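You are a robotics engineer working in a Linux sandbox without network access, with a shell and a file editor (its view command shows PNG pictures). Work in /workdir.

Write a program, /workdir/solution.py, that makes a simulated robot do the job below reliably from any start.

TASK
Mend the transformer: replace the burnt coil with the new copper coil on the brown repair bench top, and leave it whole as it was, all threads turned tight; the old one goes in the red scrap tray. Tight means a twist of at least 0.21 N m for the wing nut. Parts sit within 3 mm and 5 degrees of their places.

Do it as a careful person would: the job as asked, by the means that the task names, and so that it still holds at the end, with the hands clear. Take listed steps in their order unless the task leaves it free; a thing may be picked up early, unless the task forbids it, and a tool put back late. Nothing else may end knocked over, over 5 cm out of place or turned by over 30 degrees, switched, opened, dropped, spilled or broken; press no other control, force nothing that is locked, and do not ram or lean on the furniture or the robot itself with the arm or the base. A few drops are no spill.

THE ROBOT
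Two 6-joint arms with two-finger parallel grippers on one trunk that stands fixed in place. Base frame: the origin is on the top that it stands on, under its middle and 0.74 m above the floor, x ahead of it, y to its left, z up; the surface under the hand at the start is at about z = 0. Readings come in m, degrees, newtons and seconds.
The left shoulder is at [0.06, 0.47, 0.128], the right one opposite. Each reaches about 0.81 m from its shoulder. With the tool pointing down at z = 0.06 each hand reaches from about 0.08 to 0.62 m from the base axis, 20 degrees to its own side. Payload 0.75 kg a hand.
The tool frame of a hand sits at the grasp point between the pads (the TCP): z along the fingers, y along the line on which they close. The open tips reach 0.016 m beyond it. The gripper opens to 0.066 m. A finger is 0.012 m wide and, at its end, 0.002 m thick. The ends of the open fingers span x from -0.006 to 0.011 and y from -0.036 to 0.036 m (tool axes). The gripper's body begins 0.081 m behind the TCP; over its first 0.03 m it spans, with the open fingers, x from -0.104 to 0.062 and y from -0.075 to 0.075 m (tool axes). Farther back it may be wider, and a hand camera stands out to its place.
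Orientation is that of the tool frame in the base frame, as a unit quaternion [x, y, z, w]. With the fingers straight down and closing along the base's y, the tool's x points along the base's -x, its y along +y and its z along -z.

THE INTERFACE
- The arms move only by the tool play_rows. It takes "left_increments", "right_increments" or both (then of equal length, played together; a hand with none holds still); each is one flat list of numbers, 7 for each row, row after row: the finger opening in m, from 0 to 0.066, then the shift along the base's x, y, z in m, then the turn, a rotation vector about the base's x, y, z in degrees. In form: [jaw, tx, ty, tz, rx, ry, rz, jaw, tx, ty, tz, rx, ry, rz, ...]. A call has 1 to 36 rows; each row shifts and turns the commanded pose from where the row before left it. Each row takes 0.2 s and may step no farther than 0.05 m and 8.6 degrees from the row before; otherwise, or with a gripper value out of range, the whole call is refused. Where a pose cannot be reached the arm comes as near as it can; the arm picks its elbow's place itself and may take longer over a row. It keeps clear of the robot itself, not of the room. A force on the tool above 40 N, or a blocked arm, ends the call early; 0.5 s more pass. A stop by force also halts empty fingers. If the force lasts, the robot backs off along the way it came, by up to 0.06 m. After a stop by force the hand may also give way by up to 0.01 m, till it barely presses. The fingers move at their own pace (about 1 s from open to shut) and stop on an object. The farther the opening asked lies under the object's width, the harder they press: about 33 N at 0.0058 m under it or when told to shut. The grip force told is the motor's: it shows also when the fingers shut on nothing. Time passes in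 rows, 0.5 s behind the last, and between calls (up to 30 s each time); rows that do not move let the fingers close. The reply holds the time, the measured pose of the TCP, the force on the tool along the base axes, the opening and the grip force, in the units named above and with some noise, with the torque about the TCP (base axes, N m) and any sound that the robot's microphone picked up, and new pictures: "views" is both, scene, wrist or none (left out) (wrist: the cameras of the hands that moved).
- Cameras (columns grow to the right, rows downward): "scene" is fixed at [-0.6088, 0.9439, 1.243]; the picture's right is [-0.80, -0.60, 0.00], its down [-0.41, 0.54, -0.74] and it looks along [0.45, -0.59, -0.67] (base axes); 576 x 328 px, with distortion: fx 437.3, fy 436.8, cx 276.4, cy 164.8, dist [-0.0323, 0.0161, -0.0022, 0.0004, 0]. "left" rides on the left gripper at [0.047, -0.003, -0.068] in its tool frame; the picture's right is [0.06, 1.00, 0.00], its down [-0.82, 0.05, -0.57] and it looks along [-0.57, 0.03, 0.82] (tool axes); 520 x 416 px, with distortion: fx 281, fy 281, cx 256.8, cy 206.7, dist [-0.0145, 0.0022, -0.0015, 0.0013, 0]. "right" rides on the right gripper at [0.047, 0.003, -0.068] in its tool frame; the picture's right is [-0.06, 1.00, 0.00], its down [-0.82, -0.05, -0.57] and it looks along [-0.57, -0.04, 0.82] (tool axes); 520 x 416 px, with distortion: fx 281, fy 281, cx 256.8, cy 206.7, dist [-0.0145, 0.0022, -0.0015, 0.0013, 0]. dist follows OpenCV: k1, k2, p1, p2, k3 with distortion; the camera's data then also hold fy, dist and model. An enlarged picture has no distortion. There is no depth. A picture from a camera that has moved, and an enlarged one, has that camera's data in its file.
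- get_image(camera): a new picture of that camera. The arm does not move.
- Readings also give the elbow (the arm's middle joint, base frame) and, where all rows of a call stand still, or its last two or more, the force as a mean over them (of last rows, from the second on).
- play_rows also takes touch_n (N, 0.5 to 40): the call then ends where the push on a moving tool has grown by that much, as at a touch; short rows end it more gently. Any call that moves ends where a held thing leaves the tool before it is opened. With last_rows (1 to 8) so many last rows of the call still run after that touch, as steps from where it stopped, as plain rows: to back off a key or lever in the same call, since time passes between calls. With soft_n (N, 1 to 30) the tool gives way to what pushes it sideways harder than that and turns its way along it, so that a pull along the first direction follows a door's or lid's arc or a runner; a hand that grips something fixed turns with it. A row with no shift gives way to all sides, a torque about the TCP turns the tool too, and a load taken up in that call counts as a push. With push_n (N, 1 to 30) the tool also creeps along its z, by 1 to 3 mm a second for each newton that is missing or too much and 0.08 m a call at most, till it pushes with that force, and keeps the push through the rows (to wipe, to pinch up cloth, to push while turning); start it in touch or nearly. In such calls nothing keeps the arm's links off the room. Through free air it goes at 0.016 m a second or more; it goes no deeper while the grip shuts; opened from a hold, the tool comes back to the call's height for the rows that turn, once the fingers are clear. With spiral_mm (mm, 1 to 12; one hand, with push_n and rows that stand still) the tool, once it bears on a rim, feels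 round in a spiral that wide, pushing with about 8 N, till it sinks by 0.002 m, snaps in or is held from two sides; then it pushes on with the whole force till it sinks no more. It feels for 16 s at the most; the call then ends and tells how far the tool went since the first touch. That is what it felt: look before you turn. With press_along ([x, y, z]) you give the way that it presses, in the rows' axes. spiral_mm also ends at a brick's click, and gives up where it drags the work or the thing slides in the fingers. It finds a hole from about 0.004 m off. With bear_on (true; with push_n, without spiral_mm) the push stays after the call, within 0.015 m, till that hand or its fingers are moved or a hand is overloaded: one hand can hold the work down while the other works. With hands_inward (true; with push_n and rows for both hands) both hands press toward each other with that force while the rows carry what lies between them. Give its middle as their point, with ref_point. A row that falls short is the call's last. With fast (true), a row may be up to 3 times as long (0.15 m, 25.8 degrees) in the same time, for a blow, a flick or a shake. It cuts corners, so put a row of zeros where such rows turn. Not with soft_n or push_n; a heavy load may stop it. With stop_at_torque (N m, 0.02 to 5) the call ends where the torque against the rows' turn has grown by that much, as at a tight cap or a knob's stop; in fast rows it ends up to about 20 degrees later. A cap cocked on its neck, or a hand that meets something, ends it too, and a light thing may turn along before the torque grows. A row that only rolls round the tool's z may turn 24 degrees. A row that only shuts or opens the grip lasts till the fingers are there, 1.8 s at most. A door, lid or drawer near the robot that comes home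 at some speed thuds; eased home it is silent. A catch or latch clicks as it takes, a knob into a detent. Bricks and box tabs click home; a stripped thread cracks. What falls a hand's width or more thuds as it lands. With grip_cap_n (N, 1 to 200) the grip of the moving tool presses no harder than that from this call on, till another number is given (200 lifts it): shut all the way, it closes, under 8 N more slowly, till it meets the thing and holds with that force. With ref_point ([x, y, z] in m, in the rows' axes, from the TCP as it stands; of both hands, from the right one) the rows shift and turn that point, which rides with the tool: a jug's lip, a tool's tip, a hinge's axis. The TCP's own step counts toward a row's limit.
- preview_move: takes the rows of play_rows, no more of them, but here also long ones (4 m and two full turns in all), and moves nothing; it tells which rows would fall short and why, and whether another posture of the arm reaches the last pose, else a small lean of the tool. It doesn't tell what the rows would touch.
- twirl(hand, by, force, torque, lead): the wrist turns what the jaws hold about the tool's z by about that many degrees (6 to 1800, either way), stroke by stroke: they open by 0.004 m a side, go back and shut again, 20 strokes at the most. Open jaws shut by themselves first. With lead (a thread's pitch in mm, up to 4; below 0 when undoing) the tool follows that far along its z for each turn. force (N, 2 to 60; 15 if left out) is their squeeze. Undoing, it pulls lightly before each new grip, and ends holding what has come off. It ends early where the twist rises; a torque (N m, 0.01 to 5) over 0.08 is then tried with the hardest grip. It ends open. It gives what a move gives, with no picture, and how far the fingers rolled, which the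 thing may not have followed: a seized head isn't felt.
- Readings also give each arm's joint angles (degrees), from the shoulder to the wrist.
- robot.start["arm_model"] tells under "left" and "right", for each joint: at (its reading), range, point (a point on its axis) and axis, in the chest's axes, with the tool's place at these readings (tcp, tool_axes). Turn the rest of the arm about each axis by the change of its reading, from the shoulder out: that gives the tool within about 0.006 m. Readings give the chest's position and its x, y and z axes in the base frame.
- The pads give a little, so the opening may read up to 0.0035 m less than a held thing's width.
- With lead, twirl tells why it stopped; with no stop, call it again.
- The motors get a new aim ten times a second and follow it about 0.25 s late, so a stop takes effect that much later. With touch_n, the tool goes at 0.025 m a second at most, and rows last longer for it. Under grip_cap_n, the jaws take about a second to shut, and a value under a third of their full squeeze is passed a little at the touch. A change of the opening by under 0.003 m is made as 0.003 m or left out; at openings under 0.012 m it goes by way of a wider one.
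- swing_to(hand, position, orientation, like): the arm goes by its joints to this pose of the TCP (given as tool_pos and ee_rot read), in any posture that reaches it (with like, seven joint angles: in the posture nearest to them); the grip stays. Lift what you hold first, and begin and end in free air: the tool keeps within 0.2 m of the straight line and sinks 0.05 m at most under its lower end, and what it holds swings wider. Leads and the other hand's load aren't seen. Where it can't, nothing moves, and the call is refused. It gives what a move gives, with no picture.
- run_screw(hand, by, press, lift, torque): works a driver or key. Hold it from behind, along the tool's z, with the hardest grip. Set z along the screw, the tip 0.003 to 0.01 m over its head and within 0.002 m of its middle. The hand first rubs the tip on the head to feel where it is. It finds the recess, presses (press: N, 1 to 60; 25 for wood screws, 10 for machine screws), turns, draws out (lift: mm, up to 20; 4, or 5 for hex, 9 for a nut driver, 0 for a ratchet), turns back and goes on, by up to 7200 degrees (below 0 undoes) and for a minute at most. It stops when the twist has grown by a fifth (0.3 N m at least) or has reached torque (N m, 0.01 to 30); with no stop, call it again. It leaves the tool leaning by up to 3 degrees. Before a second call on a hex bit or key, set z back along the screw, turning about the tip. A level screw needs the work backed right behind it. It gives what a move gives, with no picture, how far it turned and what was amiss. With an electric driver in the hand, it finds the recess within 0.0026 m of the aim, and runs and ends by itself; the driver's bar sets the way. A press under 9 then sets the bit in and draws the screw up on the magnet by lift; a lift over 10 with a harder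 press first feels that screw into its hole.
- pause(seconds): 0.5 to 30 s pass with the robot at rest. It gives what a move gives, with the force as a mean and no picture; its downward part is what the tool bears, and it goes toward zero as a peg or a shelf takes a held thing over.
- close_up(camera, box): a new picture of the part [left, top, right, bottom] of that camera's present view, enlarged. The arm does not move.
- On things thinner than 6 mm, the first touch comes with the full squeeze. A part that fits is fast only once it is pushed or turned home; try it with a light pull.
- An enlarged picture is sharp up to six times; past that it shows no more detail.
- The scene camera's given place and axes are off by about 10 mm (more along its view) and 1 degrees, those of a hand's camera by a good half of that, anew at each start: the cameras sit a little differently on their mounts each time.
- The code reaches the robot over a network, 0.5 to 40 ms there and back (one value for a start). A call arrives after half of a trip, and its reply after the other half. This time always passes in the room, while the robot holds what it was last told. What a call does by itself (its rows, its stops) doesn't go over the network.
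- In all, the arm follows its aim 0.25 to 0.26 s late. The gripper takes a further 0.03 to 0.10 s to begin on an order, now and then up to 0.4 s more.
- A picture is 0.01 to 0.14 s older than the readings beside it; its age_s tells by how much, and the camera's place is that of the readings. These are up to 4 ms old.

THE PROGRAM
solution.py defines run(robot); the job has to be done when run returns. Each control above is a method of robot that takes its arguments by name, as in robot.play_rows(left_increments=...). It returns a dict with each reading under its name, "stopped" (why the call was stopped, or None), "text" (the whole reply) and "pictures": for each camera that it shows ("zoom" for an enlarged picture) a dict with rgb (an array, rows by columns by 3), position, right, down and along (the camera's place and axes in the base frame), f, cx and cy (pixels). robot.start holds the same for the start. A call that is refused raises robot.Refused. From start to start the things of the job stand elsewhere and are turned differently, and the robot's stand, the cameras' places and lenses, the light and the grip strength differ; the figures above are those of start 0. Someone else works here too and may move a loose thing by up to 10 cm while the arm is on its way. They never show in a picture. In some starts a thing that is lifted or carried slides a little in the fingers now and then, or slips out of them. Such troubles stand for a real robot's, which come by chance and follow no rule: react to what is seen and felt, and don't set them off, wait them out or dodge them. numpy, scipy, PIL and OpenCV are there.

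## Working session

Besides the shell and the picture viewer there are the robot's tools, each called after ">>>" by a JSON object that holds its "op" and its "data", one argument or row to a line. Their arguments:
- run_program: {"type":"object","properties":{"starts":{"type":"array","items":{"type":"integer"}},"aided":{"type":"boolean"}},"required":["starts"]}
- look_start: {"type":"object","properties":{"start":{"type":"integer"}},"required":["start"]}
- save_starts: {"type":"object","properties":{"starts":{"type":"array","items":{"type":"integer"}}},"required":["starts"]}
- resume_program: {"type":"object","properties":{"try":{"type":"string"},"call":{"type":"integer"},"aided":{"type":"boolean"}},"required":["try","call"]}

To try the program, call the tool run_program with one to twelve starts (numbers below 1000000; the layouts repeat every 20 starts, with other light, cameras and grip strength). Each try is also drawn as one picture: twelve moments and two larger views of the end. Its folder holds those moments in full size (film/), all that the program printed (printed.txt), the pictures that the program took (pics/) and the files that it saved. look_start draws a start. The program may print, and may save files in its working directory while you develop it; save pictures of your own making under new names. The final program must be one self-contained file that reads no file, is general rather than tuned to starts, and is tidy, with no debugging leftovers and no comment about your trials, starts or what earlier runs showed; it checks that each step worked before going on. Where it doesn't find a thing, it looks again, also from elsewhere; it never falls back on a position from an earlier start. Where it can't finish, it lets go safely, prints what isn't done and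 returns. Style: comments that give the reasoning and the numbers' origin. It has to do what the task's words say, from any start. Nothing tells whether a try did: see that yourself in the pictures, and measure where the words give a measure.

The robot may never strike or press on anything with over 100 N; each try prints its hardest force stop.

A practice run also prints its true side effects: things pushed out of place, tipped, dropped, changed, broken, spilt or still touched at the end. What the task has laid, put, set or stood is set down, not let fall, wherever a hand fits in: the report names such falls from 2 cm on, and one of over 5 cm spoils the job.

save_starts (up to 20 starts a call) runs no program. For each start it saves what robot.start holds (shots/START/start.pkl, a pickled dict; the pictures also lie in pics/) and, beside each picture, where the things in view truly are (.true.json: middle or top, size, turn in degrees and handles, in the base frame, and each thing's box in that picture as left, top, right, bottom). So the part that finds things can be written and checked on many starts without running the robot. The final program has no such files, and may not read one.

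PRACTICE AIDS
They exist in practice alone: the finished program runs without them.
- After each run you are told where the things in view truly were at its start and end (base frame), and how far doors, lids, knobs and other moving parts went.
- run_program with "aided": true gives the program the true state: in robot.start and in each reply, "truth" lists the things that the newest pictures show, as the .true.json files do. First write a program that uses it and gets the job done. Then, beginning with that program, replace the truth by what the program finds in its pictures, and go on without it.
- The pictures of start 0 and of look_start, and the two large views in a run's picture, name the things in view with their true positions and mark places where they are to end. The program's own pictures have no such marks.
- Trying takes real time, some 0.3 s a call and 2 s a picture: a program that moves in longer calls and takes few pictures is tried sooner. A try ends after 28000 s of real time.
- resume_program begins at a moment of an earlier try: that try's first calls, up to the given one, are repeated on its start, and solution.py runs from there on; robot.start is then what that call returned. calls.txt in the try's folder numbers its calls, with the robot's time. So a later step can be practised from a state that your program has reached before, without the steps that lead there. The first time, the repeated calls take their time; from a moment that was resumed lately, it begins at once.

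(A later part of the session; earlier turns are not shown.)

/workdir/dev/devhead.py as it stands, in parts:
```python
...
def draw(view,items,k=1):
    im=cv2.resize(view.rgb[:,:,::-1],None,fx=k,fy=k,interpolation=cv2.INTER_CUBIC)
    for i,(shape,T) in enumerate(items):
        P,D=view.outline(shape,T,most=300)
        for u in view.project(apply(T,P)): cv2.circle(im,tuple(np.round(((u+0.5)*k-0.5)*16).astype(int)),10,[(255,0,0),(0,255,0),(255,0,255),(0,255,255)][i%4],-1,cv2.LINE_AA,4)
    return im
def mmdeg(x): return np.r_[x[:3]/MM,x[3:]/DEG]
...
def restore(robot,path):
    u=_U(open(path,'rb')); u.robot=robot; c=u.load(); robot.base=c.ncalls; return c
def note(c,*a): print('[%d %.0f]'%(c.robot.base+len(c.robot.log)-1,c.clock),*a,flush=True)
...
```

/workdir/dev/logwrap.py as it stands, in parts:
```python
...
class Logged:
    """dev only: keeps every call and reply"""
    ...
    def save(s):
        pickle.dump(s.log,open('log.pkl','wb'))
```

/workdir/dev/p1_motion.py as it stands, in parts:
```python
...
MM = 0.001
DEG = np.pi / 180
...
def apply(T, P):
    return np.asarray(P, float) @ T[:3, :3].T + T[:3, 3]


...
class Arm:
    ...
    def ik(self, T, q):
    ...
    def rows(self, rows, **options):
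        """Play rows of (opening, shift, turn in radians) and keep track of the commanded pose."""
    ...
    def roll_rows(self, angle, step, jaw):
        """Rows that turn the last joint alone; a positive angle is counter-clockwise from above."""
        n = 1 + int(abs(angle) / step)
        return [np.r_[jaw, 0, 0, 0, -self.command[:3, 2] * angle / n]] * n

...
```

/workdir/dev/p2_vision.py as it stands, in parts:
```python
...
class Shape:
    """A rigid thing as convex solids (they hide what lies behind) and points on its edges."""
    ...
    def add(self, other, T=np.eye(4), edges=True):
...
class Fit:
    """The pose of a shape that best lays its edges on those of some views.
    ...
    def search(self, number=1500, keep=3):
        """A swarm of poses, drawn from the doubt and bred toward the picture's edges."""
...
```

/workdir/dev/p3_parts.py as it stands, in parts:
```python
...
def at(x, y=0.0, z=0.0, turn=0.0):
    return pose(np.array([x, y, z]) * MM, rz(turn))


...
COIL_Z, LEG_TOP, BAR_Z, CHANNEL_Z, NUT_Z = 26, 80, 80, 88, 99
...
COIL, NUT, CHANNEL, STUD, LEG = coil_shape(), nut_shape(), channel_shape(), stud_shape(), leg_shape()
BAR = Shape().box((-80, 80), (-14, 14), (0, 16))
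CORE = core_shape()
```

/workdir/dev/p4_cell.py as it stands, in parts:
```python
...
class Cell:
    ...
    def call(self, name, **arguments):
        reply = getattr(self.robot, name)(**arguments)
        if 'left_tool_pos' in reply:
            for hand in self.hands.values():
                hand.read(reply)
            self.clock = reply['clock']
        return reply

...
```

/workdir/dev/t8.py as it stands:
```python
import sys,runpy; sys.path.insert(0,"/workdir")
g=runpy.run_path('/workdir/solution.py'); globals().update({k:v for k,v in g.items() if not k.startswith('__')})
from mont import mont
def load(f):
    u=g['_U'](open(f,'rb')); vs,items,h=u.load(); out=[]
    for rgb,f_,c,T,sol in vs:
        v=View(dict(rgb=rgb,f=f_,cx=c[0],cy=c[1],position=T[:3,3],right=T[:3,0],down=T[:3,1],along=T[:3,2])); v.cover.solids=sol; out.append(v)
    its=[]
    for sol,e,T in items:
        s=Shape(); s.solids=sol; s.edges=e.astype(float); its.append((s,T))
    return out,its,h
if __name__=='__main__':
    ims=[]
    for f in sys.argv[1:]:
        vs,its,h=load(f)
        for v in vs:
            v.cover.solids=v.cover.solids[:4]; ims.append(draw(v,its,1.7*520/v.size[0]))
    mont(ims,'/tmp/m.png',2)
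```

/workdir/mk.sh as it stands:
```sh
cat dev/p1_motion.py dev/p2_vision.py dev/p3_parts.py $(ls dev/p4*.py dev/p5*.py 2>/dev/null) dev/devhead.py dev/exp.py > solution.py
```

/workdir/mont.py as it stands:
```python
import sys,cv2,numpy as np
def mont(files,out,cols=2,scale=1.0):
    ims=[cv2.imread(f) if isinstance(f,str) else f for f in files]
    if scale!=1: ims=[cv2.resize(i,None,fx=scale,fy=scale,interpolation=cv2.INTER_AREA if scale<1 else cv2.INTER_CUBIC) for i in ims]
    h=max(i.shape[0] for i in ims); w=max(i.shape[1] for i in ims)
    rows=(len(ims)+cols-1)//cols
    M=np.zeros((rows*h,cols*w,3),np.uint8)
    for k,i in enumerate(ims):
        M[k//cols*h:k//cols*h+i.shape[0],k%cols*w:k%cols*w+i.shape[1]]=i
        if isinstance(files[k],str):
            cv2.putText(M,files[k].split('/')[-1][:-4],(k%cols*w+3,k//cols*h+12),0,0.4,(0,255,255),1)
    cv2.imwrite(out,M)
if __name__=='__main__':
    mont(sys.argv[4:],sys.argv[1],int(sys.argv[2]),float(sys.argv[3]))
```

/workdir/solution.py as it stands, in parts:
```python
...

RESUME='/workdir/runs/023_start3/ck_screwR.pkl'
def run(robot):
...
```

>>> {"op": "resume_program", "data": {
  "try": "023_start3",
  "call": 514,
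  "aided": true
}}

```text
start 3: the program ran to its end; ended at 786 s after 49 calls; force stops 0; side effects: trafo nut2 is still touched; picture: runs/024_start3/film.png
truly, at the start (base frame, m): copper coil middle [0.155, 0.015, 0.056], turned -90.0 degrees; copper coil middle [0.052, -0.159, 0.03], turned -130.0 degrees; copper coil middle [0.155, -0.095, 0.056], turned -90.0 degrees; laminated bar middle [0.155, -0.04, 0.088], turned -90.0 degrees; clamp channel middle [0.155, -0.04, 0.093], turned -90.0 degrees; wing nut middle [0.155, 0.046, 0.107], turned -90.0 degrees; wing nut middle [0.155, -0.126, 0.107], turned -90.0 degrees; burnt coil middle [0.155, -0.04, 0.056], turned -90.0 degrees; red scrap tray top [0.185, 0.235, 0.004], turned -90.0 degrees; leaflet middle [0.406, -0.135, 0.133], turned -106.0 degrees; red scrap tray middle [0.185, 0.235, 0.015], turned -90.0 degrees; transformer core middle [0.155, -0.04, 0.057], turned -90.0 degrees
truly, at the end (base frame, m): copper coil middle [0.155, 0.015, 0.056], turned -90.0 degrees; copper coil middle [0.155, -0.04, 0.056], turned -90.0 degrees; copper coil middle [0.155, -0.095, 0.056], turned -90.0 degrees; laminated bar middle [0.155, -0.041, 0.089], turned -90.0 degrees; clamp channel middle [0.155, -0.041, 0.094], turned -90.0 degrees; wing nut middle [0.031, 0.177, 0.009], turned 179.0 degrees; wing nut middle [0.155, -0.126, 0.107], turned 31.0 degrees; burnt coil middle [0.184, 0.237, 0.034], turned -90.0 degrees; red scrap tray top [0.185, 0.235, 0.004], turned -90.0 degrees; transformer core middle [0.155, -0.04, 0.057], turned -90.0 degrees; red scrap tray middle [0.185, 0.235, 0.015], turned -90.0 degrees; leaflet middle [0.406, -0.135, 0.133], turned -106.0 degrees
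764]    core 0.65 n524 [-0.04  0.15 -0.18  0.03  0.09  0.16]
[531 764]    see wing nut 0.68 n326 [-1.32  0.42  0.08 -0.46 -1.49 -0.27] off seat [ -0.43  -1.32  -0.94  -0.4   -2.23 164.55]
[532 766]    met 2.1 0
[534 770] stroke -35 stopped in row 7 (right hand): the torque grew by the amount asked; the commanded pose is now the measured one w 0.0316 F [ 0.6 -0.6 -0.6] T 0.07 [  -0.23   -0.8     1.51    0.17   -0.33 -179.12]
clock: 768.8
left_tool_pos: [0.1603, 0.2745, 0.2424]
left_ee_rot: [0.518, 0.855, -0.006, 0.006]
left_wrist_force: [-0.5, -0.4, 0.6]
left_torque: [0.01, -0.02, 0.02]
left_grip_width: 0.0655
left_gripper_force: 0.1
left_joint angles: [62.7, -26.9, 0.0, 113.1, 0.2, 92.9, 0.2]
left_elbow: [0.022, 0.543, 0.423]
right_tool_pos: [0.1595, -0.127, 0.1194]
right_ee_rot: [0.916, -0.4, 0.014, 0.006]
right_wri [-0.37, 0.25, -0.17] [([0.031, 0.177, 0.009], 179.0, 0), ([0.155, -0.126, 0.107], 40.0, 0)]
== checkpoint touch call 535 t 769.6
[537 771] q7 -57.21 lead 0.23 [0.04 0.12 0.04] 0.0316 [('clamp', -90.0), ('wing ', 179.0), ('wing ', 39.0)]
[539 772] q7 -56.63 lead 0.35 [-0.14  0.08  0.05] 0.0316 [('clamp', -90.0), ('wing ', 179.0), ('wing ', 38.0)]
[541 773] q7 -56.09 lead 0.51 [-0.19  0.19  0.01] 0.0316 [('clamp', -90.0), ('wing ', 179.0), ('wing ', 38.0)]
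[543 774] q7 -55.14 lead 0.26 [0.09 0.17 0.09] 0.0316 [('clamp', -90.0), ('wing ', 179.0), ('wing ', 37.0)]
[545 776] q7 -54.79 lead 0.61 [-0.34  0.02  0.11] 0.0316 [('clamp', -90.0), ('wing ', 179.0), ('wing ', 37.0)]
[547 777] q7 -53.62 lead 0.14 [0.14 0.01 0.11] 0.0316 [('clamp', -90.0), ('wing ', 179.0), ('wing ', 35.0)]
[549 778] q7 -52.99 lead 0.21 [ 0.2  -0.01  0.08] 0.0316 [('clamp', -90.0), ('wing ', 179.0), ('wing ', 35.0)]
[551 779] q7 -52.41 lead 0.33 [ 0.22 -0.05  0.07] 0.0316 [('clamp', -90.0), ('wing ', 179.0), ('wing ', 34.0)]
[553 780] q7 -52.01 lead 0.63 [ 0.36 -0.22  0.11] 0.0316 [('clamp', -90.0), ('wing ', 179.0), ('wing ', 34.0)]
[555 782] q7 -51.30 lead 0.62 [0.26 0.01 0.09] 0.0316 [('clamp', -90.0), ('wing ', 179.0), ('wing ', 33.0)]
[557 783] q7 -50.41 lead 0.42 [ 0.2  -0.02  0.06] 0.0316 [('clamp', -90.0), ('wing ', 179.0), ('wing ', 32.0)]
[559 784] q7 -49.80 lead 0.52 [ 0.38 -0.14  0.12] 0.0316 [('clamp', -90.0), ('wing ', 179.0), ('wing ', 32.0)]
[561 785] q7 -49.07 lead 0.49 [ 0.15 -0.05  0.11] 0.0316 [('clamp', -90.0), ('wing ', 179.0), ('wing ', 31.0)]
[563 786] q7 -48.76 lead 0.88 [-0.12 -0.11  0.14] 0.0316 [('clamp', -90.0), ('wing ', 179.0), ('wing ', 31.0)]
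```

```bash
cd /workdir && grep -v '^left\|^right\|^clock' runs/024_start3/printed.txt | head -24 | cut -c1-230; python3 - <<'EOF'
import pickle
l=pickle.load(open('runs/024_start3/log.pkl','rb'))
for n,kw,r in l:
    if r.get('stopped'): print(r['text'][400:]); print(r.keys())
EOF
```

```text
[515 737] stroke -180 None w 0.0316 F [-3.  -3.1 -0.3] T 0.06 [-3.09  1.06  1.15  0.16  0.45  0.78]
 [0.05, 0.08, 0.06] [([0.031, 0.177, 0.009], 179.0, 0), ([0.155, -0.126, 0.108], 75.0, 0)]
[519 739]    core 0.67 n526 [ 0.09  0.28  0.    0.03  0.07 -0.08]
[519 739]    see wing nut 0.67 n337 [-1.23  0.39  0.06 -0.44 -1.43  0.34] off seat [ -0.39  -1.23   0.09  -0.36  -2.13 164.63]
[520 741]    met 1.2 0
[521 748] stroke -180 None w 0.0316 F [-2.5  0.7 -0.1] T 0.08 [-2.74  0.85  1.38  0.08  0.26  0.69]
 [-0.18, -0.09, 0.08] [([0.031, 0.177, 0.009], 179.0, 0), ([0.155, -0.126, 0.108], -105.0, 0)]
[525 751]    core 0.68 n530 [ 0.06 -0.46  0.29  0.03  0.04 -0.02]
[525 751]    see wing nut 0.68 n329 [-1.27  0.67 -0.12 -0.44 -1.44  0.1 ] off seat [ -0.68  -1.27  -0.52   1.48  -0.26 -14.94]
[526 753]    met 2.2 0
[527 762] stroke -180 None w 0.0316 F [-2.6  2.8  0.4] T 0.14 [-2.35  0.87  1.55  0.14  0.35  0.73]
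 [-0.17, -0.05, 0.14] [([0.031, 0.177, 0.009], 179.0, 0), ([0.155, -0.126, 0.107], 75.0, 0)]
[531 764]    core 0.65 n524 [-0.04  0.15 -0.18  0.03  0.09  0.16]
[531 764]    see wing nut 0.68 n326 [-1.32  0.42  0.08 -0.46 -1.49 -0.27] off seat [ -0.43  -1.32  -0.94  -0.4   -2.23 164.55]
[532 766]    met 2.1 0
[534 770] stroke -35 stopped in row 7 (right hand): the torque grew by the amount asked; the commanded pose is now the measured one w 0.0316 F [ 0.6 -0.6 -0.6] T 0.07 [  -0.23   -0.8     1.51    0.17   -0.33 -179.12]
== checkpoint touch call 535 t 769.6
[537 771] q7 -57.21 lead 0.23 [0.04 0.12 0.04] 0.0316 [('clamp', -90.0), ('wing ', 179.0), ('wing ', 39.0)]
[539 772] q7 -56.63 lead 0.35 [-0.14  0.08  0.05] 0.0316 [('clamp', -90.0), ('wing ', 179.0), ('wing ', 38.0)]
[541 773] q7 -56.09 lead 0.51 [-0.19  0.19  0.01] 0.0316 [('clamp', -90.0), ('wing ', 179.0), ('wing ', 38.0)]
[543 774] q7 -55.14 lead 0.26 [0.09 0.17 0.09] 0.0316 [('clamp', -90.0), ('wing ', 179.0), ('wing ', 37.0)]
[545 776] q7 -54.79 lead 0.61 [-0.34  0.02  0.11] 0.0316 [('clamp', -90.0), ('wing ', 179.0), ('wing ', 37.0)]
[547 777] q7 -53.62 lead 0.14 [0.14 0.01 0.11] 0.0316 [('clamp', -90.0), ('wing ', 179.0), ('wing ', 35.0)]
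[549 778] q7 -52.99 lead 0.21 [ 0.2  -0.01  0.08] 0.0316 [('clamp', -90.0), ('wing ', 179.0), ('wing ', 35.0)]
st_force: [0.5, 1.3, 1.4]
right_torque: [-0.37, 0.25, -0.17]
right_grip_width: 0.0316
right_gripper_force: 32.4
right_joint angles: [74.7, 3.7, 0.0, 106.6, -1.6, 70.5, -57.7]
right_elbow: [0.081, -0.394, 0.4241]
right joints allow a turn about the tool's z of: [230.0, -110.0]
chest position: [-0.0, -0.0001, 0.128]
chest axes: [[1.0, 0.0, 0.0], [0.0, 1.0, 0.0], [0.0, 0.0, 1.0]]
stopped in row 7 (right hand): the torque grew by the amount asked; the commanded pose is now the measured one
dict_keys(['stopped', 'text', 'clock', 'left_tool_pos', 'left_ee_rot', 'left_wrist_force', 'left_torque', 'left_grip_width', 'left_gripper_force', 'left_joint angles', 'left_elbow', 'right_tool_pos', 'right_ee_rot', 'right_wrist_force', 'right_torque', 'right_grip_width', 'right_gripper_force', 'right_joint angles', 'right_elbow', "right joints allow a turn about the tool's z of", 'chest position', 'chest axes', 'stopped in row 7 (right hand)', 'truth', 'pictures'])
```

```bash
cd /workdir && cat > dev/exp.py <<'EOF'

RESUME='/workdir/runs/024_start3/ck_touch.pkl'
def run(robot):
    import traceback
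    robot=Logged(robot)
    c=restore(robot,RESUME); R=c.hands['right']; nut=c.nuts[0]
    try:
        for k in range(40):
            st=R.rows(R.roll_rows(-3*DEG,23*DEG,0.025)+[np.r_[0.025,np.zeros(6)]]*2)
            lead=(R.ik(R.command,R.q)-R.q)/DEG
            r=c.call('get_image',camera='scene')
            note(c,st,'q7 %.2f lead %.2f'%(R.q[5]/DEG,lead[5]),R.torque,R.width,[(t['name'][:5],t['yaw']) for t in r['truth'] if t['name'] in('wing nut','clamp channel')], robot.log[-2][2].get('sound'))
            if R.torque[2]>1.0 or st: break
    except Exception as e: traceback.print_exc(file=sys.stdout)
    finally:
        robot.save()
EOF
sh mk.sh
```

```text
(no output)
```

>>> {"op": "resume_program", "data": {
  "try": "024_start3",
  "call": 535,
  "aided": true
}}

```text
start 3: the program ran to its end; ended at 817 s after 80 calls; force stops 0; side effects: trafo nut2 is still touched; picture: runs/025_start3/film.png
truly, at the start (base frame, m): copper coil middle [0.155, 0.015, 0.056], turned -90.0 degrees; copper coil middle [0.052, -0.159, 0.03], turned -130.0 degrees; copper coil middle [0.155, -0.095, 0.056], turned -90.0 degrees; laminated bar middle [0.155, -0.04, 0.088], turned -90.0 degrees; clamp channel middle [0.155, -0.04, 0.093], turned -90.0 degrees; wing nut middle [0.155, 0.046, 0.107], turned -90.0 degrees; wing nut middle [0.155, -0.126, 0.107], turned -90.0 degrees; burnt coil middle [0.155, -0.04, 0.056], turned -90.0 degrees; red scrap tray top [0.185, 0.235, 0.004], turned -90.0 degrees; leaflet middle [0.406, -0.135, 0.133], turned -106.0 degrees; red scrap tray middle [0.185, 0.235, 0.015], turned -90.0 degrees; transformer core middle [0.155, -0.04, 0.057], turned -90.0 degrees
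truly, at the end (base frame, m): copper coil middle [0.155, 0.015, 0.056], turned -90.0 degrees; copper coil middle [0.155, -0.04, 0.056], turned -90.0 degrees; copper coil middle [0.155, -0.095, 0.056], turned -90.0 degrees; laminated bar middle [0.155, -0.041, 0.09], turned -90.0 degrees; clamp channel middle [0.155, -0.041, 0.095], turned -90.0 degrees; wing nut middle [0.031, 0.177, 0.009], turned 179.0 degrees; wing nut middle [0.155, -0.126, 0.107], turned -78.0 degrees; burnt coil middle [0.184, 0.237, 0.034], turned -90.0 degrees; red scrap tray top [0.185, 0.235, 0.004], turned -90.0 degrees; transformer core middle [0.155, -0.04, 0.057], turned -90.0 degrees; red scrap tray middle [0.185, 0.235, 0.015], turned -90.0 degrees; leaflet middle [0.406, -0.135, 0.133], turned -106.0 degrees
61 [ 0.22 -0.12  0.16] 0.0313 [('clamp', -90.0), ('wing ', 179.0), ('wing ', -19.0)] None
[577 794] None q7 5.01 lead 0.28 [-0.28  0.23  0.09] 0.0313 [('clamp', -90.0), ('wing ', 179.0), ('wing ', -22.0)] None
[579 796] None q7 7.47 lead 0.82 [ 0.03 -0.18  0.19] 0.0313 [('clamp', -90.0), ('wing ', 179.0), ('wing ', -25.0)] None
[581 797] None q7 10.72 lead 0.57 [-0.15  0.16  0.06] 0.0313 [('clamp', -90.0), ('wing ', 179.0), ('wing ', -28.0)] None
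[583 798] None q7 13.89 lead 0.40 [0.14 0.13 0.11] 0.0313 [('clamp', -90.0), ('wing ', 179.0), ('wing ', -31.0)] None
[585 799] None q7 17.00 lead 0.29 [0.02 0.03 0.1 ] 0.0313 [('clamp', -90.0), ('wing ', 179.0), ('wing ', -34.0)] None
[587 800] None q7 20.43 lead -0.14 [-0.31  0.14  0.06] 0.0316 [('clamp', -90.0), ('wing ', 179.0), ('wing ', -38.0)] None
[589 802] None q7 22.97 lead 0.32 [ 0.01 -0.1   0.16] 0.0316 [('clamp', -90.0), ('wing ', 179.0), ('wing ', -40.0)] None
[591 803] None q7 26.12 lead 0.17 [-0.31  0.22  0.03] 0.0316 [('clamp', -90.0), ('wing ', 179.0), ('wing ', -43.0)] None
[593 804] None q7 28.91 lead 0.38 [ 0.14 -0.07  0.14] 0.0316 [('clamp', -90.0), ('wing ', 179.0), ('wing ', -46.0)] None
[595 805] None q7 31.73 lead 0.56 [ 0.   -0.04  0.12] 0.0316 [('clamp', -90.0), ('wing ', 179.0), ('wing ', -49.0)] None
[597 806] None q7 35.03 lead 0.26 [-0.16  0.07  0.16] 0.0316 [('clamp', -90.0), ('wing ', 179.0), ('wing ', -52.0)] None
[599 808] None q7 37.94 lead 0.34 [-0.02 -0.04  0.14] 0.0316 [('clamp', -90.0), ('wing ', 179.0), ('wing ', -55.0)] None
[601 809] None q7 40.72 lead 0.56 [ 0.26 -0.15  0.19] 0.0316 [('clamp', -90.0), ('wing ', 179.0), ('wing ', -58.0)] None
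[603 810] None q7 43.72 lead 0.56 [ 0.12 -0.07  0.25] 0.0316 [('clamp', -90.0), ('wing ', 179.0), ('wing ', -61.0)] None
[605 811] None q7 46.65 lead 0.64 [0.07 0.03 0.19] 0.0316 [('clamp', -90.0), ('wing ', 179.0), ('wing ', -64.0)] None
[607 812] None q7 49.86 lead 0.42 [-0.02 -0.2   0.15] 0.0316 [('clamp', -90.0), ('wing ', 179.0), ('wing ', -67.0)] None
[609 814] None q7 52.57 lead 0.71 [ 0.03 -0.1   0.18] 0.0316 [('clamp', -90.0), ('wing ', 179.0), ('wing ', -69.0)] None
[611 815] None q7 55.52 lead 0.76 [-0.34  0.15  0.15] 0.0316 [('clamp', -90.0), ('wing ', 179.0), ('wing ', -72.0)] None
[613 816] None q7 58.50 lead 0.78 [-0.31  0.04  0.11] 0.0316 [('clamp', -90.0), ('wing ', 179.0), ('wing ', -75.0)] None
[615 817] None q7 61.40 lead 0.88 [-0.08 -0.09  0.14] 0.0316 [('clamp', -90.0), ('wing ', 179.0), ('wing ', -78.0)] None
```

```bash
cd /workdir && cut -c1-200 runs/025_start3/printed.txt | sed "s/('wing ', 179.0),//"
```

```text
[537 771] None q7 -55.21 lead 0.53 [0.1  0.02 0.08] 0.0316 [('clamp', -90.0),  ('wing ', 37.0)] None
[539 772] None q7 -52.61 lead 0.93 [-0.37  0.03  0.15] 0.0316 [('clamp', -90.0),  ('wing ', 34.0)] None
[541 773] None q7 -49.31 lead 0.63 [ 0.08 -0.04  0.11] 0.0316 [('clamp', -90.0),  ('wing ', 31.0)] None
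[543 774] None q7 -46.23 lead 0.55 [ 0.06 -0.08  0.15] 0.0316 [('clamp', -90.0),  ('wing ', 28.0)] None
[545 776] None q7 -43.09 lead 0.40 [ 0.27 -0.11  0.11] 0.0316 [('clamp', -90.0),  ('wing ', 25.0)] None
[547 777] None q7 -40.11 lead 0.42 [ 0.34 -0.15  0.08] 0.0316 [('clamp', -90.0),  ('wing ', 22.0)] None
[549 778] None q7 -37.39 lead 0.70 [-0.02 -0.22  0.12] 0.0316 [('clamp', -90.0),  ('wing ', 19.0)] None
[551 779] None q7 -34.43 lead 0.74 [ 0.29 -0.12  0.17] 0.0316 [('clamp', -90.0),  ('wing ', 16.0)] None
[553 780] None q7 -31.11 lead 0.42 [-0.19  0.18  0.09] 0.0316 [('clamp', -90.0),  ('wing ', 13.0)] None
[555 782] None q7 -27.80 lead 0.11 [-0.17 -0.24  0.06] 0.0316 [('clamp', -90.0),  ('wing ', 10.0)] None
[557 783] None q7 -25.08 lead 0.39 [0.21 0.03 0.14] 0.0316 [('clamp', -90.0),  ('wing ', 7.0)] None
[559 784] None q7 -22.32 lead 0.63 [-0.08 -0.31  0.13] 0.0313 [('clamp', -90.0),  ('wing ', 4.0)] None
[561 785] None q7 -19.13 lead 0.43 [-0.12  0.25  0.08] 0.0313 [('clamp', -90.0),  ('wing ', 1.0)] None
[563 786] None q7 -16.41 lead 0.71 [-0.36  0.05  0.1 ] 0.0313 [('clamp', -90.0),  ('wing ', -1.0)] None
[565 787] None q7 -13.09 lead 0.40 [-0.3   0.17  0.1 ] 0.0313 [('clamp', -90.0),  ('wing ', -5.0)] None
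[567 789] None q7 -10.46 lead 0.76 [-0.03 -0.22  0.13] 0.0313 [('clamp', -90.0),  ('wing ', -7.0)] None
[569 790] None q7 -7.22 lead 0.52 [-0.25  0.21  0.13] 0.0313 [('clamp', -90.0),  ('wing ', -11.0)] None
[571 791] None q7 -3.90 lead 0.20 [-0.27  0.24  0.08] 0.0313 [('clamp', -90.0),  ('wing ', -14.0)] None
[573 792] None q7 -0.90 lead 0.20 [ 0.33 -0.05  0.12] 0.0313 [('clamp', -90.0),  ('wing ', -17.0)] None
[575 793] None q7 1.69 lead 0.61 [ 0.22 -0.12  0.16] 0.0313 [('clamp', -90.0),  ('wing ', -19.0)] None
[577 794] None q7 5.01 lead 0.28 [-0.28  0.23  0.09] 0.0313 [('clamp', -90.0),  ('wing ', -22.0)] None
[579 796] None q7 7.47 lead 0.82 [ 0.03 -0.18  0.19] 0.0313 [('clamp', -90.0),  ('wing ', -25.0)] None
[581 797] None q7 10.72 lead 0.57 [-0.15  0.16  0.06] 0.0313 [('clamp', -90.0),  ('wing ', -28.0)] None
[583 798] None q7 13.89 lead 0.40 [0.14 0.13 0.11] 0.0313 [('clamp', -90.0),  ('wing ', -31.0)] None
[585 799] None q7 17.00 lead 0.29 [0.02 0.03 0.1 ] 0.0313 [('clamp', -90.0),  ('wing ', -34.0)] None
[587 800] None q7 20.43 lead -0.14 [-0.31  0.14  0.06] 0.0316 [('clamp', -90.0),  ('wing ', -38.0)] None
[589 802] None q7 22.97 lead 0.32 [ 0.01 -0.1   0.16] 0.0316 [('clamp', -90.0),  ('wing ', -40.0)] None
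[591 803] None q7 26.12 lead 0.17 [-0.31  0.22  0.03] 0.0316 [('clamp', -90.0),  ('wing ', -43.0)] None
[593 804] None q7 28.91 lead 0.38 [ 0.14 -0.07  0.14] 0.0316 [('clamp', -90.0),  ('wing ', -46.0)] None
[595 805] None q7 31.73 lead 0.56 [ 0.   -0.04  0.12] 0.0316 [('clamp', -90.0),  ('wing ', -49.0)] None
[597 806] None q7 35.03 lead 0.26 [-0.16  0.07  0.16] 0.0316 [('clamp', -90.0),  ('wing ', -52.0)] None
[599 808] None q7 37.94 lead 0.34 [-0.02 -0.04  0.14] 0.0316 [('clamp', -90.0),  ('wing ', -55.0)] None
[601 809] None q7 40.72 lead 0.56 [ 0.26 -0.15  0.19] 0.0316 [('clamp', -90.0),  ('wing ', -58.0)] None
[603 810] None q7 43.72 lead 0.56 [ 0.12 -0.07  0.25] 0.0316 [('clamp', -90.0),  ('wing ', -61.0)] None
[605 811] None q7 46.65 lead 0.64 [0.07 0.03 0.19] 0.0316 [('clamp', -90.0),  ('wing ', -64.0)] None
[607 812] None q7 49.86 lead 0.42 [-0.02 -0.2   0.15] 0.0316 [('clamp', -90.0),  ('wing ', -67.0)] None
[609 814] None q7 52.57 lead 0.71 [ 0.03 -0.1   0.18] 0.0316 [('clamp', -90.0),  ('wing ', -69.0)] None
[611 815] None q7 55.52 lead 0.76 [-0.34  0.15  0.15] 0.0316 [('clamp', -90.0),  ('wing ', -72.0)] None
[613 816] None q7 58.50 lead 0.78 [-0.31  0.04  0.11] 0.0316 [('clamp', -90.0),  ('wing ', -75.0)] None
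[615 817] None q7 61.40 lead 0.88 [-0.08 -0.09  0.14] 0.0316 [('clamp', -90.0),  ('wing ', -78.0)] None
```

```bash
cd /workdir && ls runs/023_start3/*.pkl | tr '\n' ' ' | sed 's|runs/023_start3/||g'; ls runs/018_start3/*.pkl | tr '\n' ' ' | sed 's|runs/018_start3/||g'; ls runs
```

```text
ck_chan2.pkl ck_fitB.pkl ck_fitC.pkl ck_fitR.pkl ck_nutR2.pkl ck_screwR.pkl log.pkl v0360_load.pkl v0365_load.pkl v0378_load.pkl v0382_load.pkl v0390_see.pkl v0393_see.pkl v0398_see.pkl v0405_load.pkl v0409_load.pkl v0412_load.pkl v0426_load.pkl v0430_load.pkl v0438_see.pkl v0441_see.pkl v0445_see.pkl v0451_load.pkl v0454_load.pkl v0461_load.pkl v0469_see.pkl v0477_see.pkl v0482_see.pkl v0487_see.pkl v0493_see.pkl v0498_see.pkl v0503_see.pkl v0508_see.pkl v0513_see.pkl ck_bar.pkl ck_burnt.pkl ck_calL.pkl ck_calR.pkl ck_chan.pkl ck_nutL.pkl ck_nutR.pkl ck_parkB.pkl ck_parkC.pkl ck_parkL.pkl ck_parkR.pkl ck_start.pkl ck_tray.pkl log.pkl v0017_see.pkl v0023_see.pkl v0029_see.pkl v0034_see.pkl v0040_see.pkl v0045_see.pkl v0050_see.pkl v0056_see.pkl v0061_see.pkl v0066_see.pkl v0074_see.pkl v0081_see.pkl v0089_see.pkl v0096_load.pkl v0099_load.pkl v0109_see.pkl v0121_see.pkl v0128_see.pkl v0132_see.pkl v0137_see.pkl v0142_see.pkl v0147_see.pkl v0152_see.pkl v0158_see.pkl v0163_see.pkl v0172_see.pkl v0181_see.pkl v0189_see.pkl v0196_load.pkl v0199_load.pkl v0209_see.pkl v0213_see.pkl v0216_see.pkl v0223_load.pkl v0226_load.pkl v0235_see.pkl v0238_see.pkl v0241_see.pkl v0252_load.pkl v0255_load.pkl v0264_see.pkl v0268_see.pkl v0273_see.pkl v0279_load.pkl v0282_load.pkl v0291_see.pkl v0295_see.pkl 002_start1
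003_start3
004_start3
005_start13
005_start3
006_start3
007_start3
008_start17
008_start3
009_start3
010_start3
011_start3
012_start13
012_start3
013_start3
014_start3
015_start3
016_start13
016_start3
017_start17
017_start3
018_start3
019_start3
020_start3
021_start3
022_start3
023_start3
024_start3
025_start3
```

```bash
cd /workdir && python3 dev/t8.py runs/023_start3/v0412_load.pkl runs/023_start3/v0438_see.pkl
```

```text
(no output)
```

View /tmp/m.png

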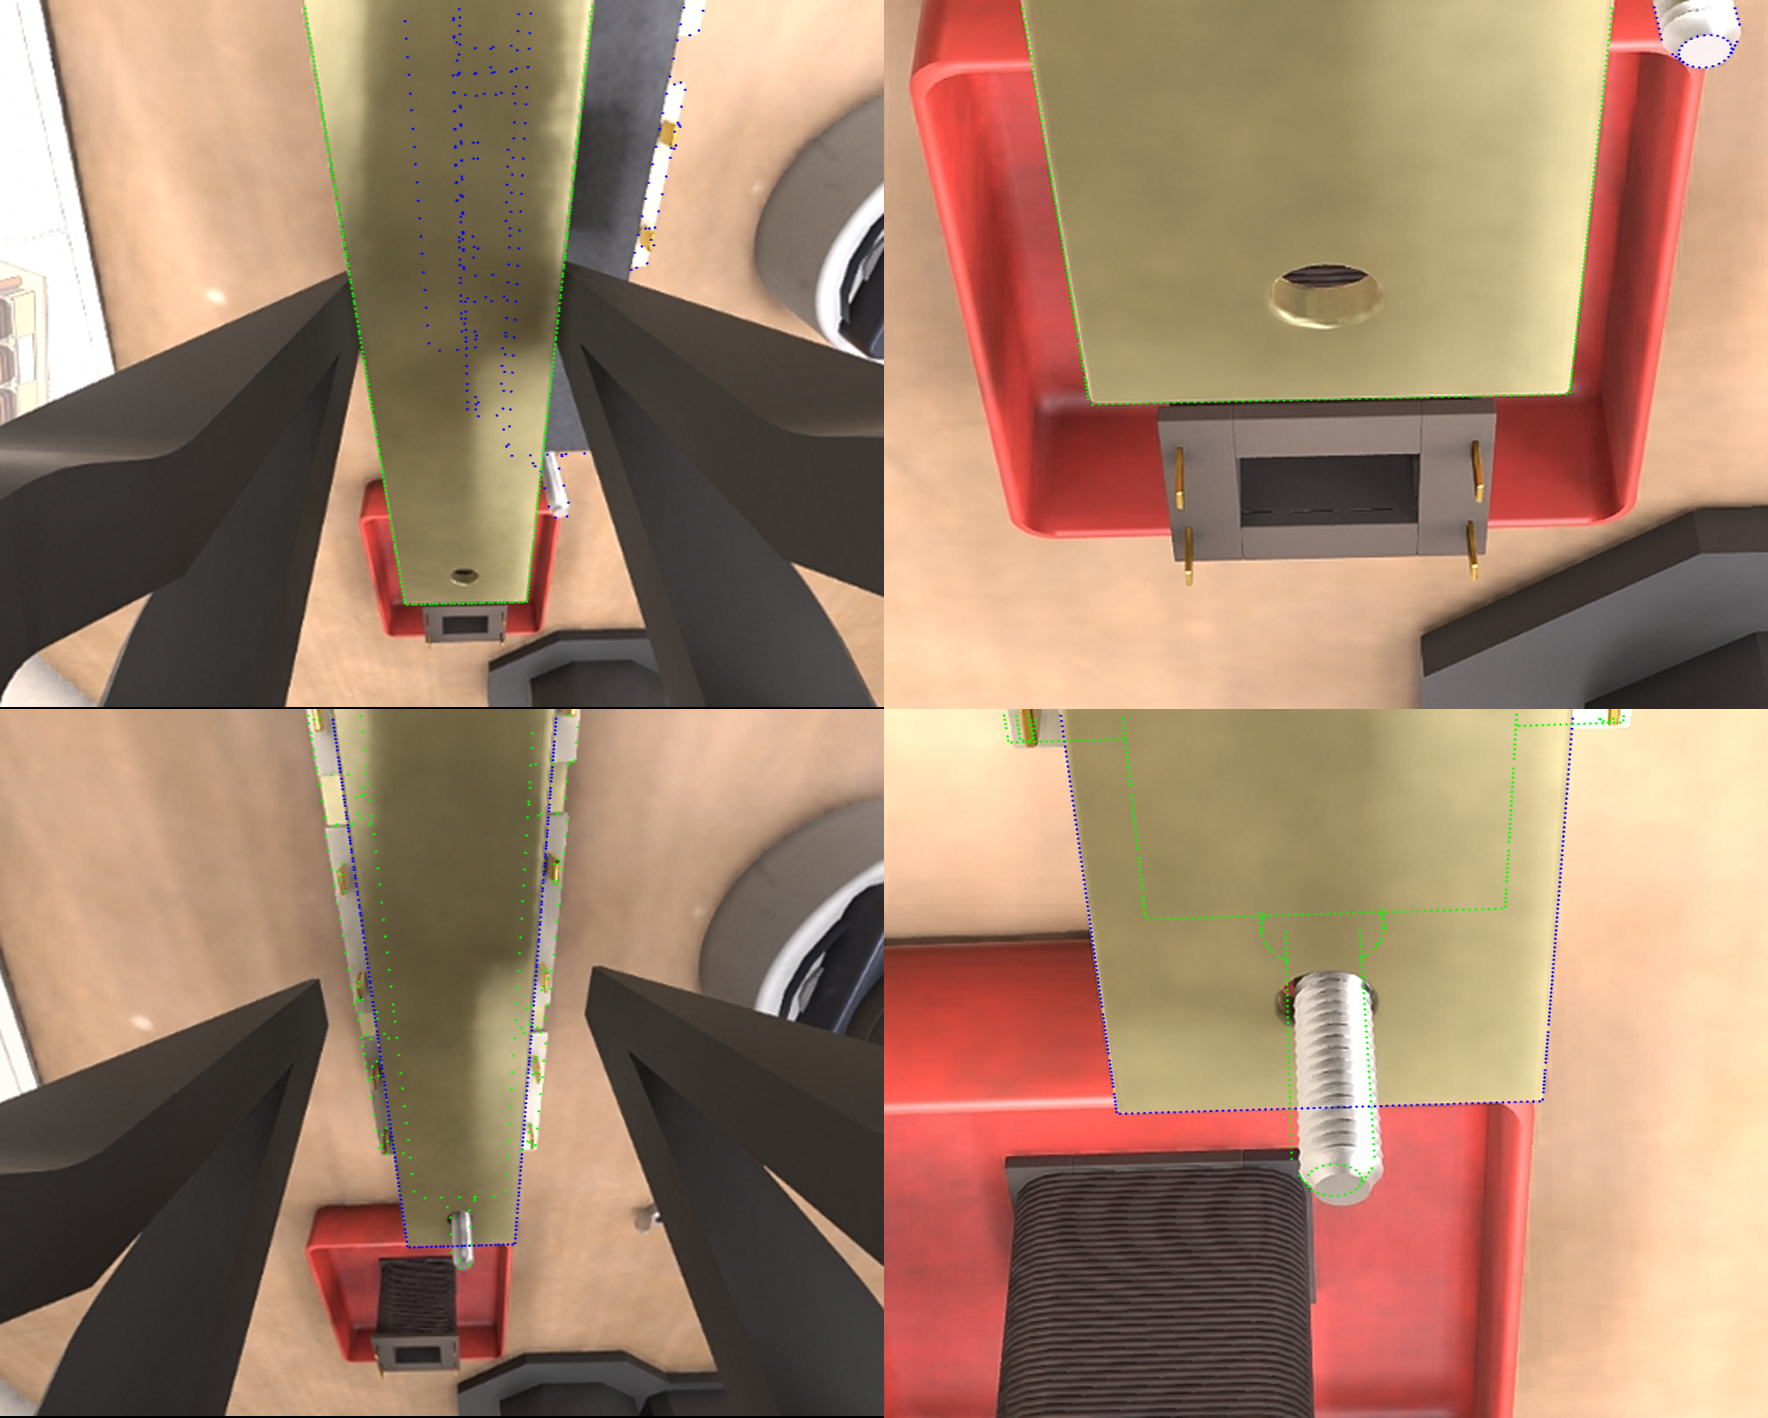

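```bash
cd /workdir && cat > dev/t9.py <<'EOF'
import sys; sys.path.insert(0,'/workdir/dev')
from t8 import *
import glob
def asm(ch):
    return Shape().add(CORE).add(BAR,at(0,0,BAR_Z)).add(COIL,at(0,0,COIL_Z)).add(CHANNEL,at(0,0,CHANNEL_Z),edges=ch)
ims=[]
for f in sys.argv[1:]:
    vs,its,h=load(f)
    core=[T for s,T in its if len(s.solids)>10][0]
    for ch in (True,False):
        fit=Fit(asm(ch),vs,core,np.r_[[1.5*MM]*3,[0.8*DEG]*3],apply(core,[0.086,0,0.11])).search()
        print(f[-14:],ch,'%.2f'%fit.match,fit.count,mmdeg(fit.x),mmdeg(np.sqrt(np.diag(fit.cov))))
    for v in vs: ims.append(draw(v,[(asm(False),fit.T)],1.7*520/v.size[0]))
mont(ims,'/tmp/m.png',2)
EOF
python3 dev/t9.py runs/023_start3/v0454_load.pkl runs/023_start3/v0461_load.pkl
```

```text
v0454_load.pkl True 0.74 407 [ 0.4   0.03  1.11 -0.02  0.28 -0.06] [0.1  0.05 0.27 0.11 0.07 0.07]
v0454_load.pkl False 0.76 346 [ 0.27  0.09 -0.82  0.2   0.26 -0.05] [0.12 0.04 0.37 0.1  0.08 0.07]
v0461_load.pkl True 0.75 392 [ 0.2  -0.2  -0.04  0.26  0.17 -0.04] [0.11 0.08 0.33 0.14 0.08 0.07]
v0461_load.pkl False 0.76 331 [ 0.24  0.18 -0.62  0.05  0.18 -0.03] [0.13 0.06 0.38 0.11 0.08 0.07]
```

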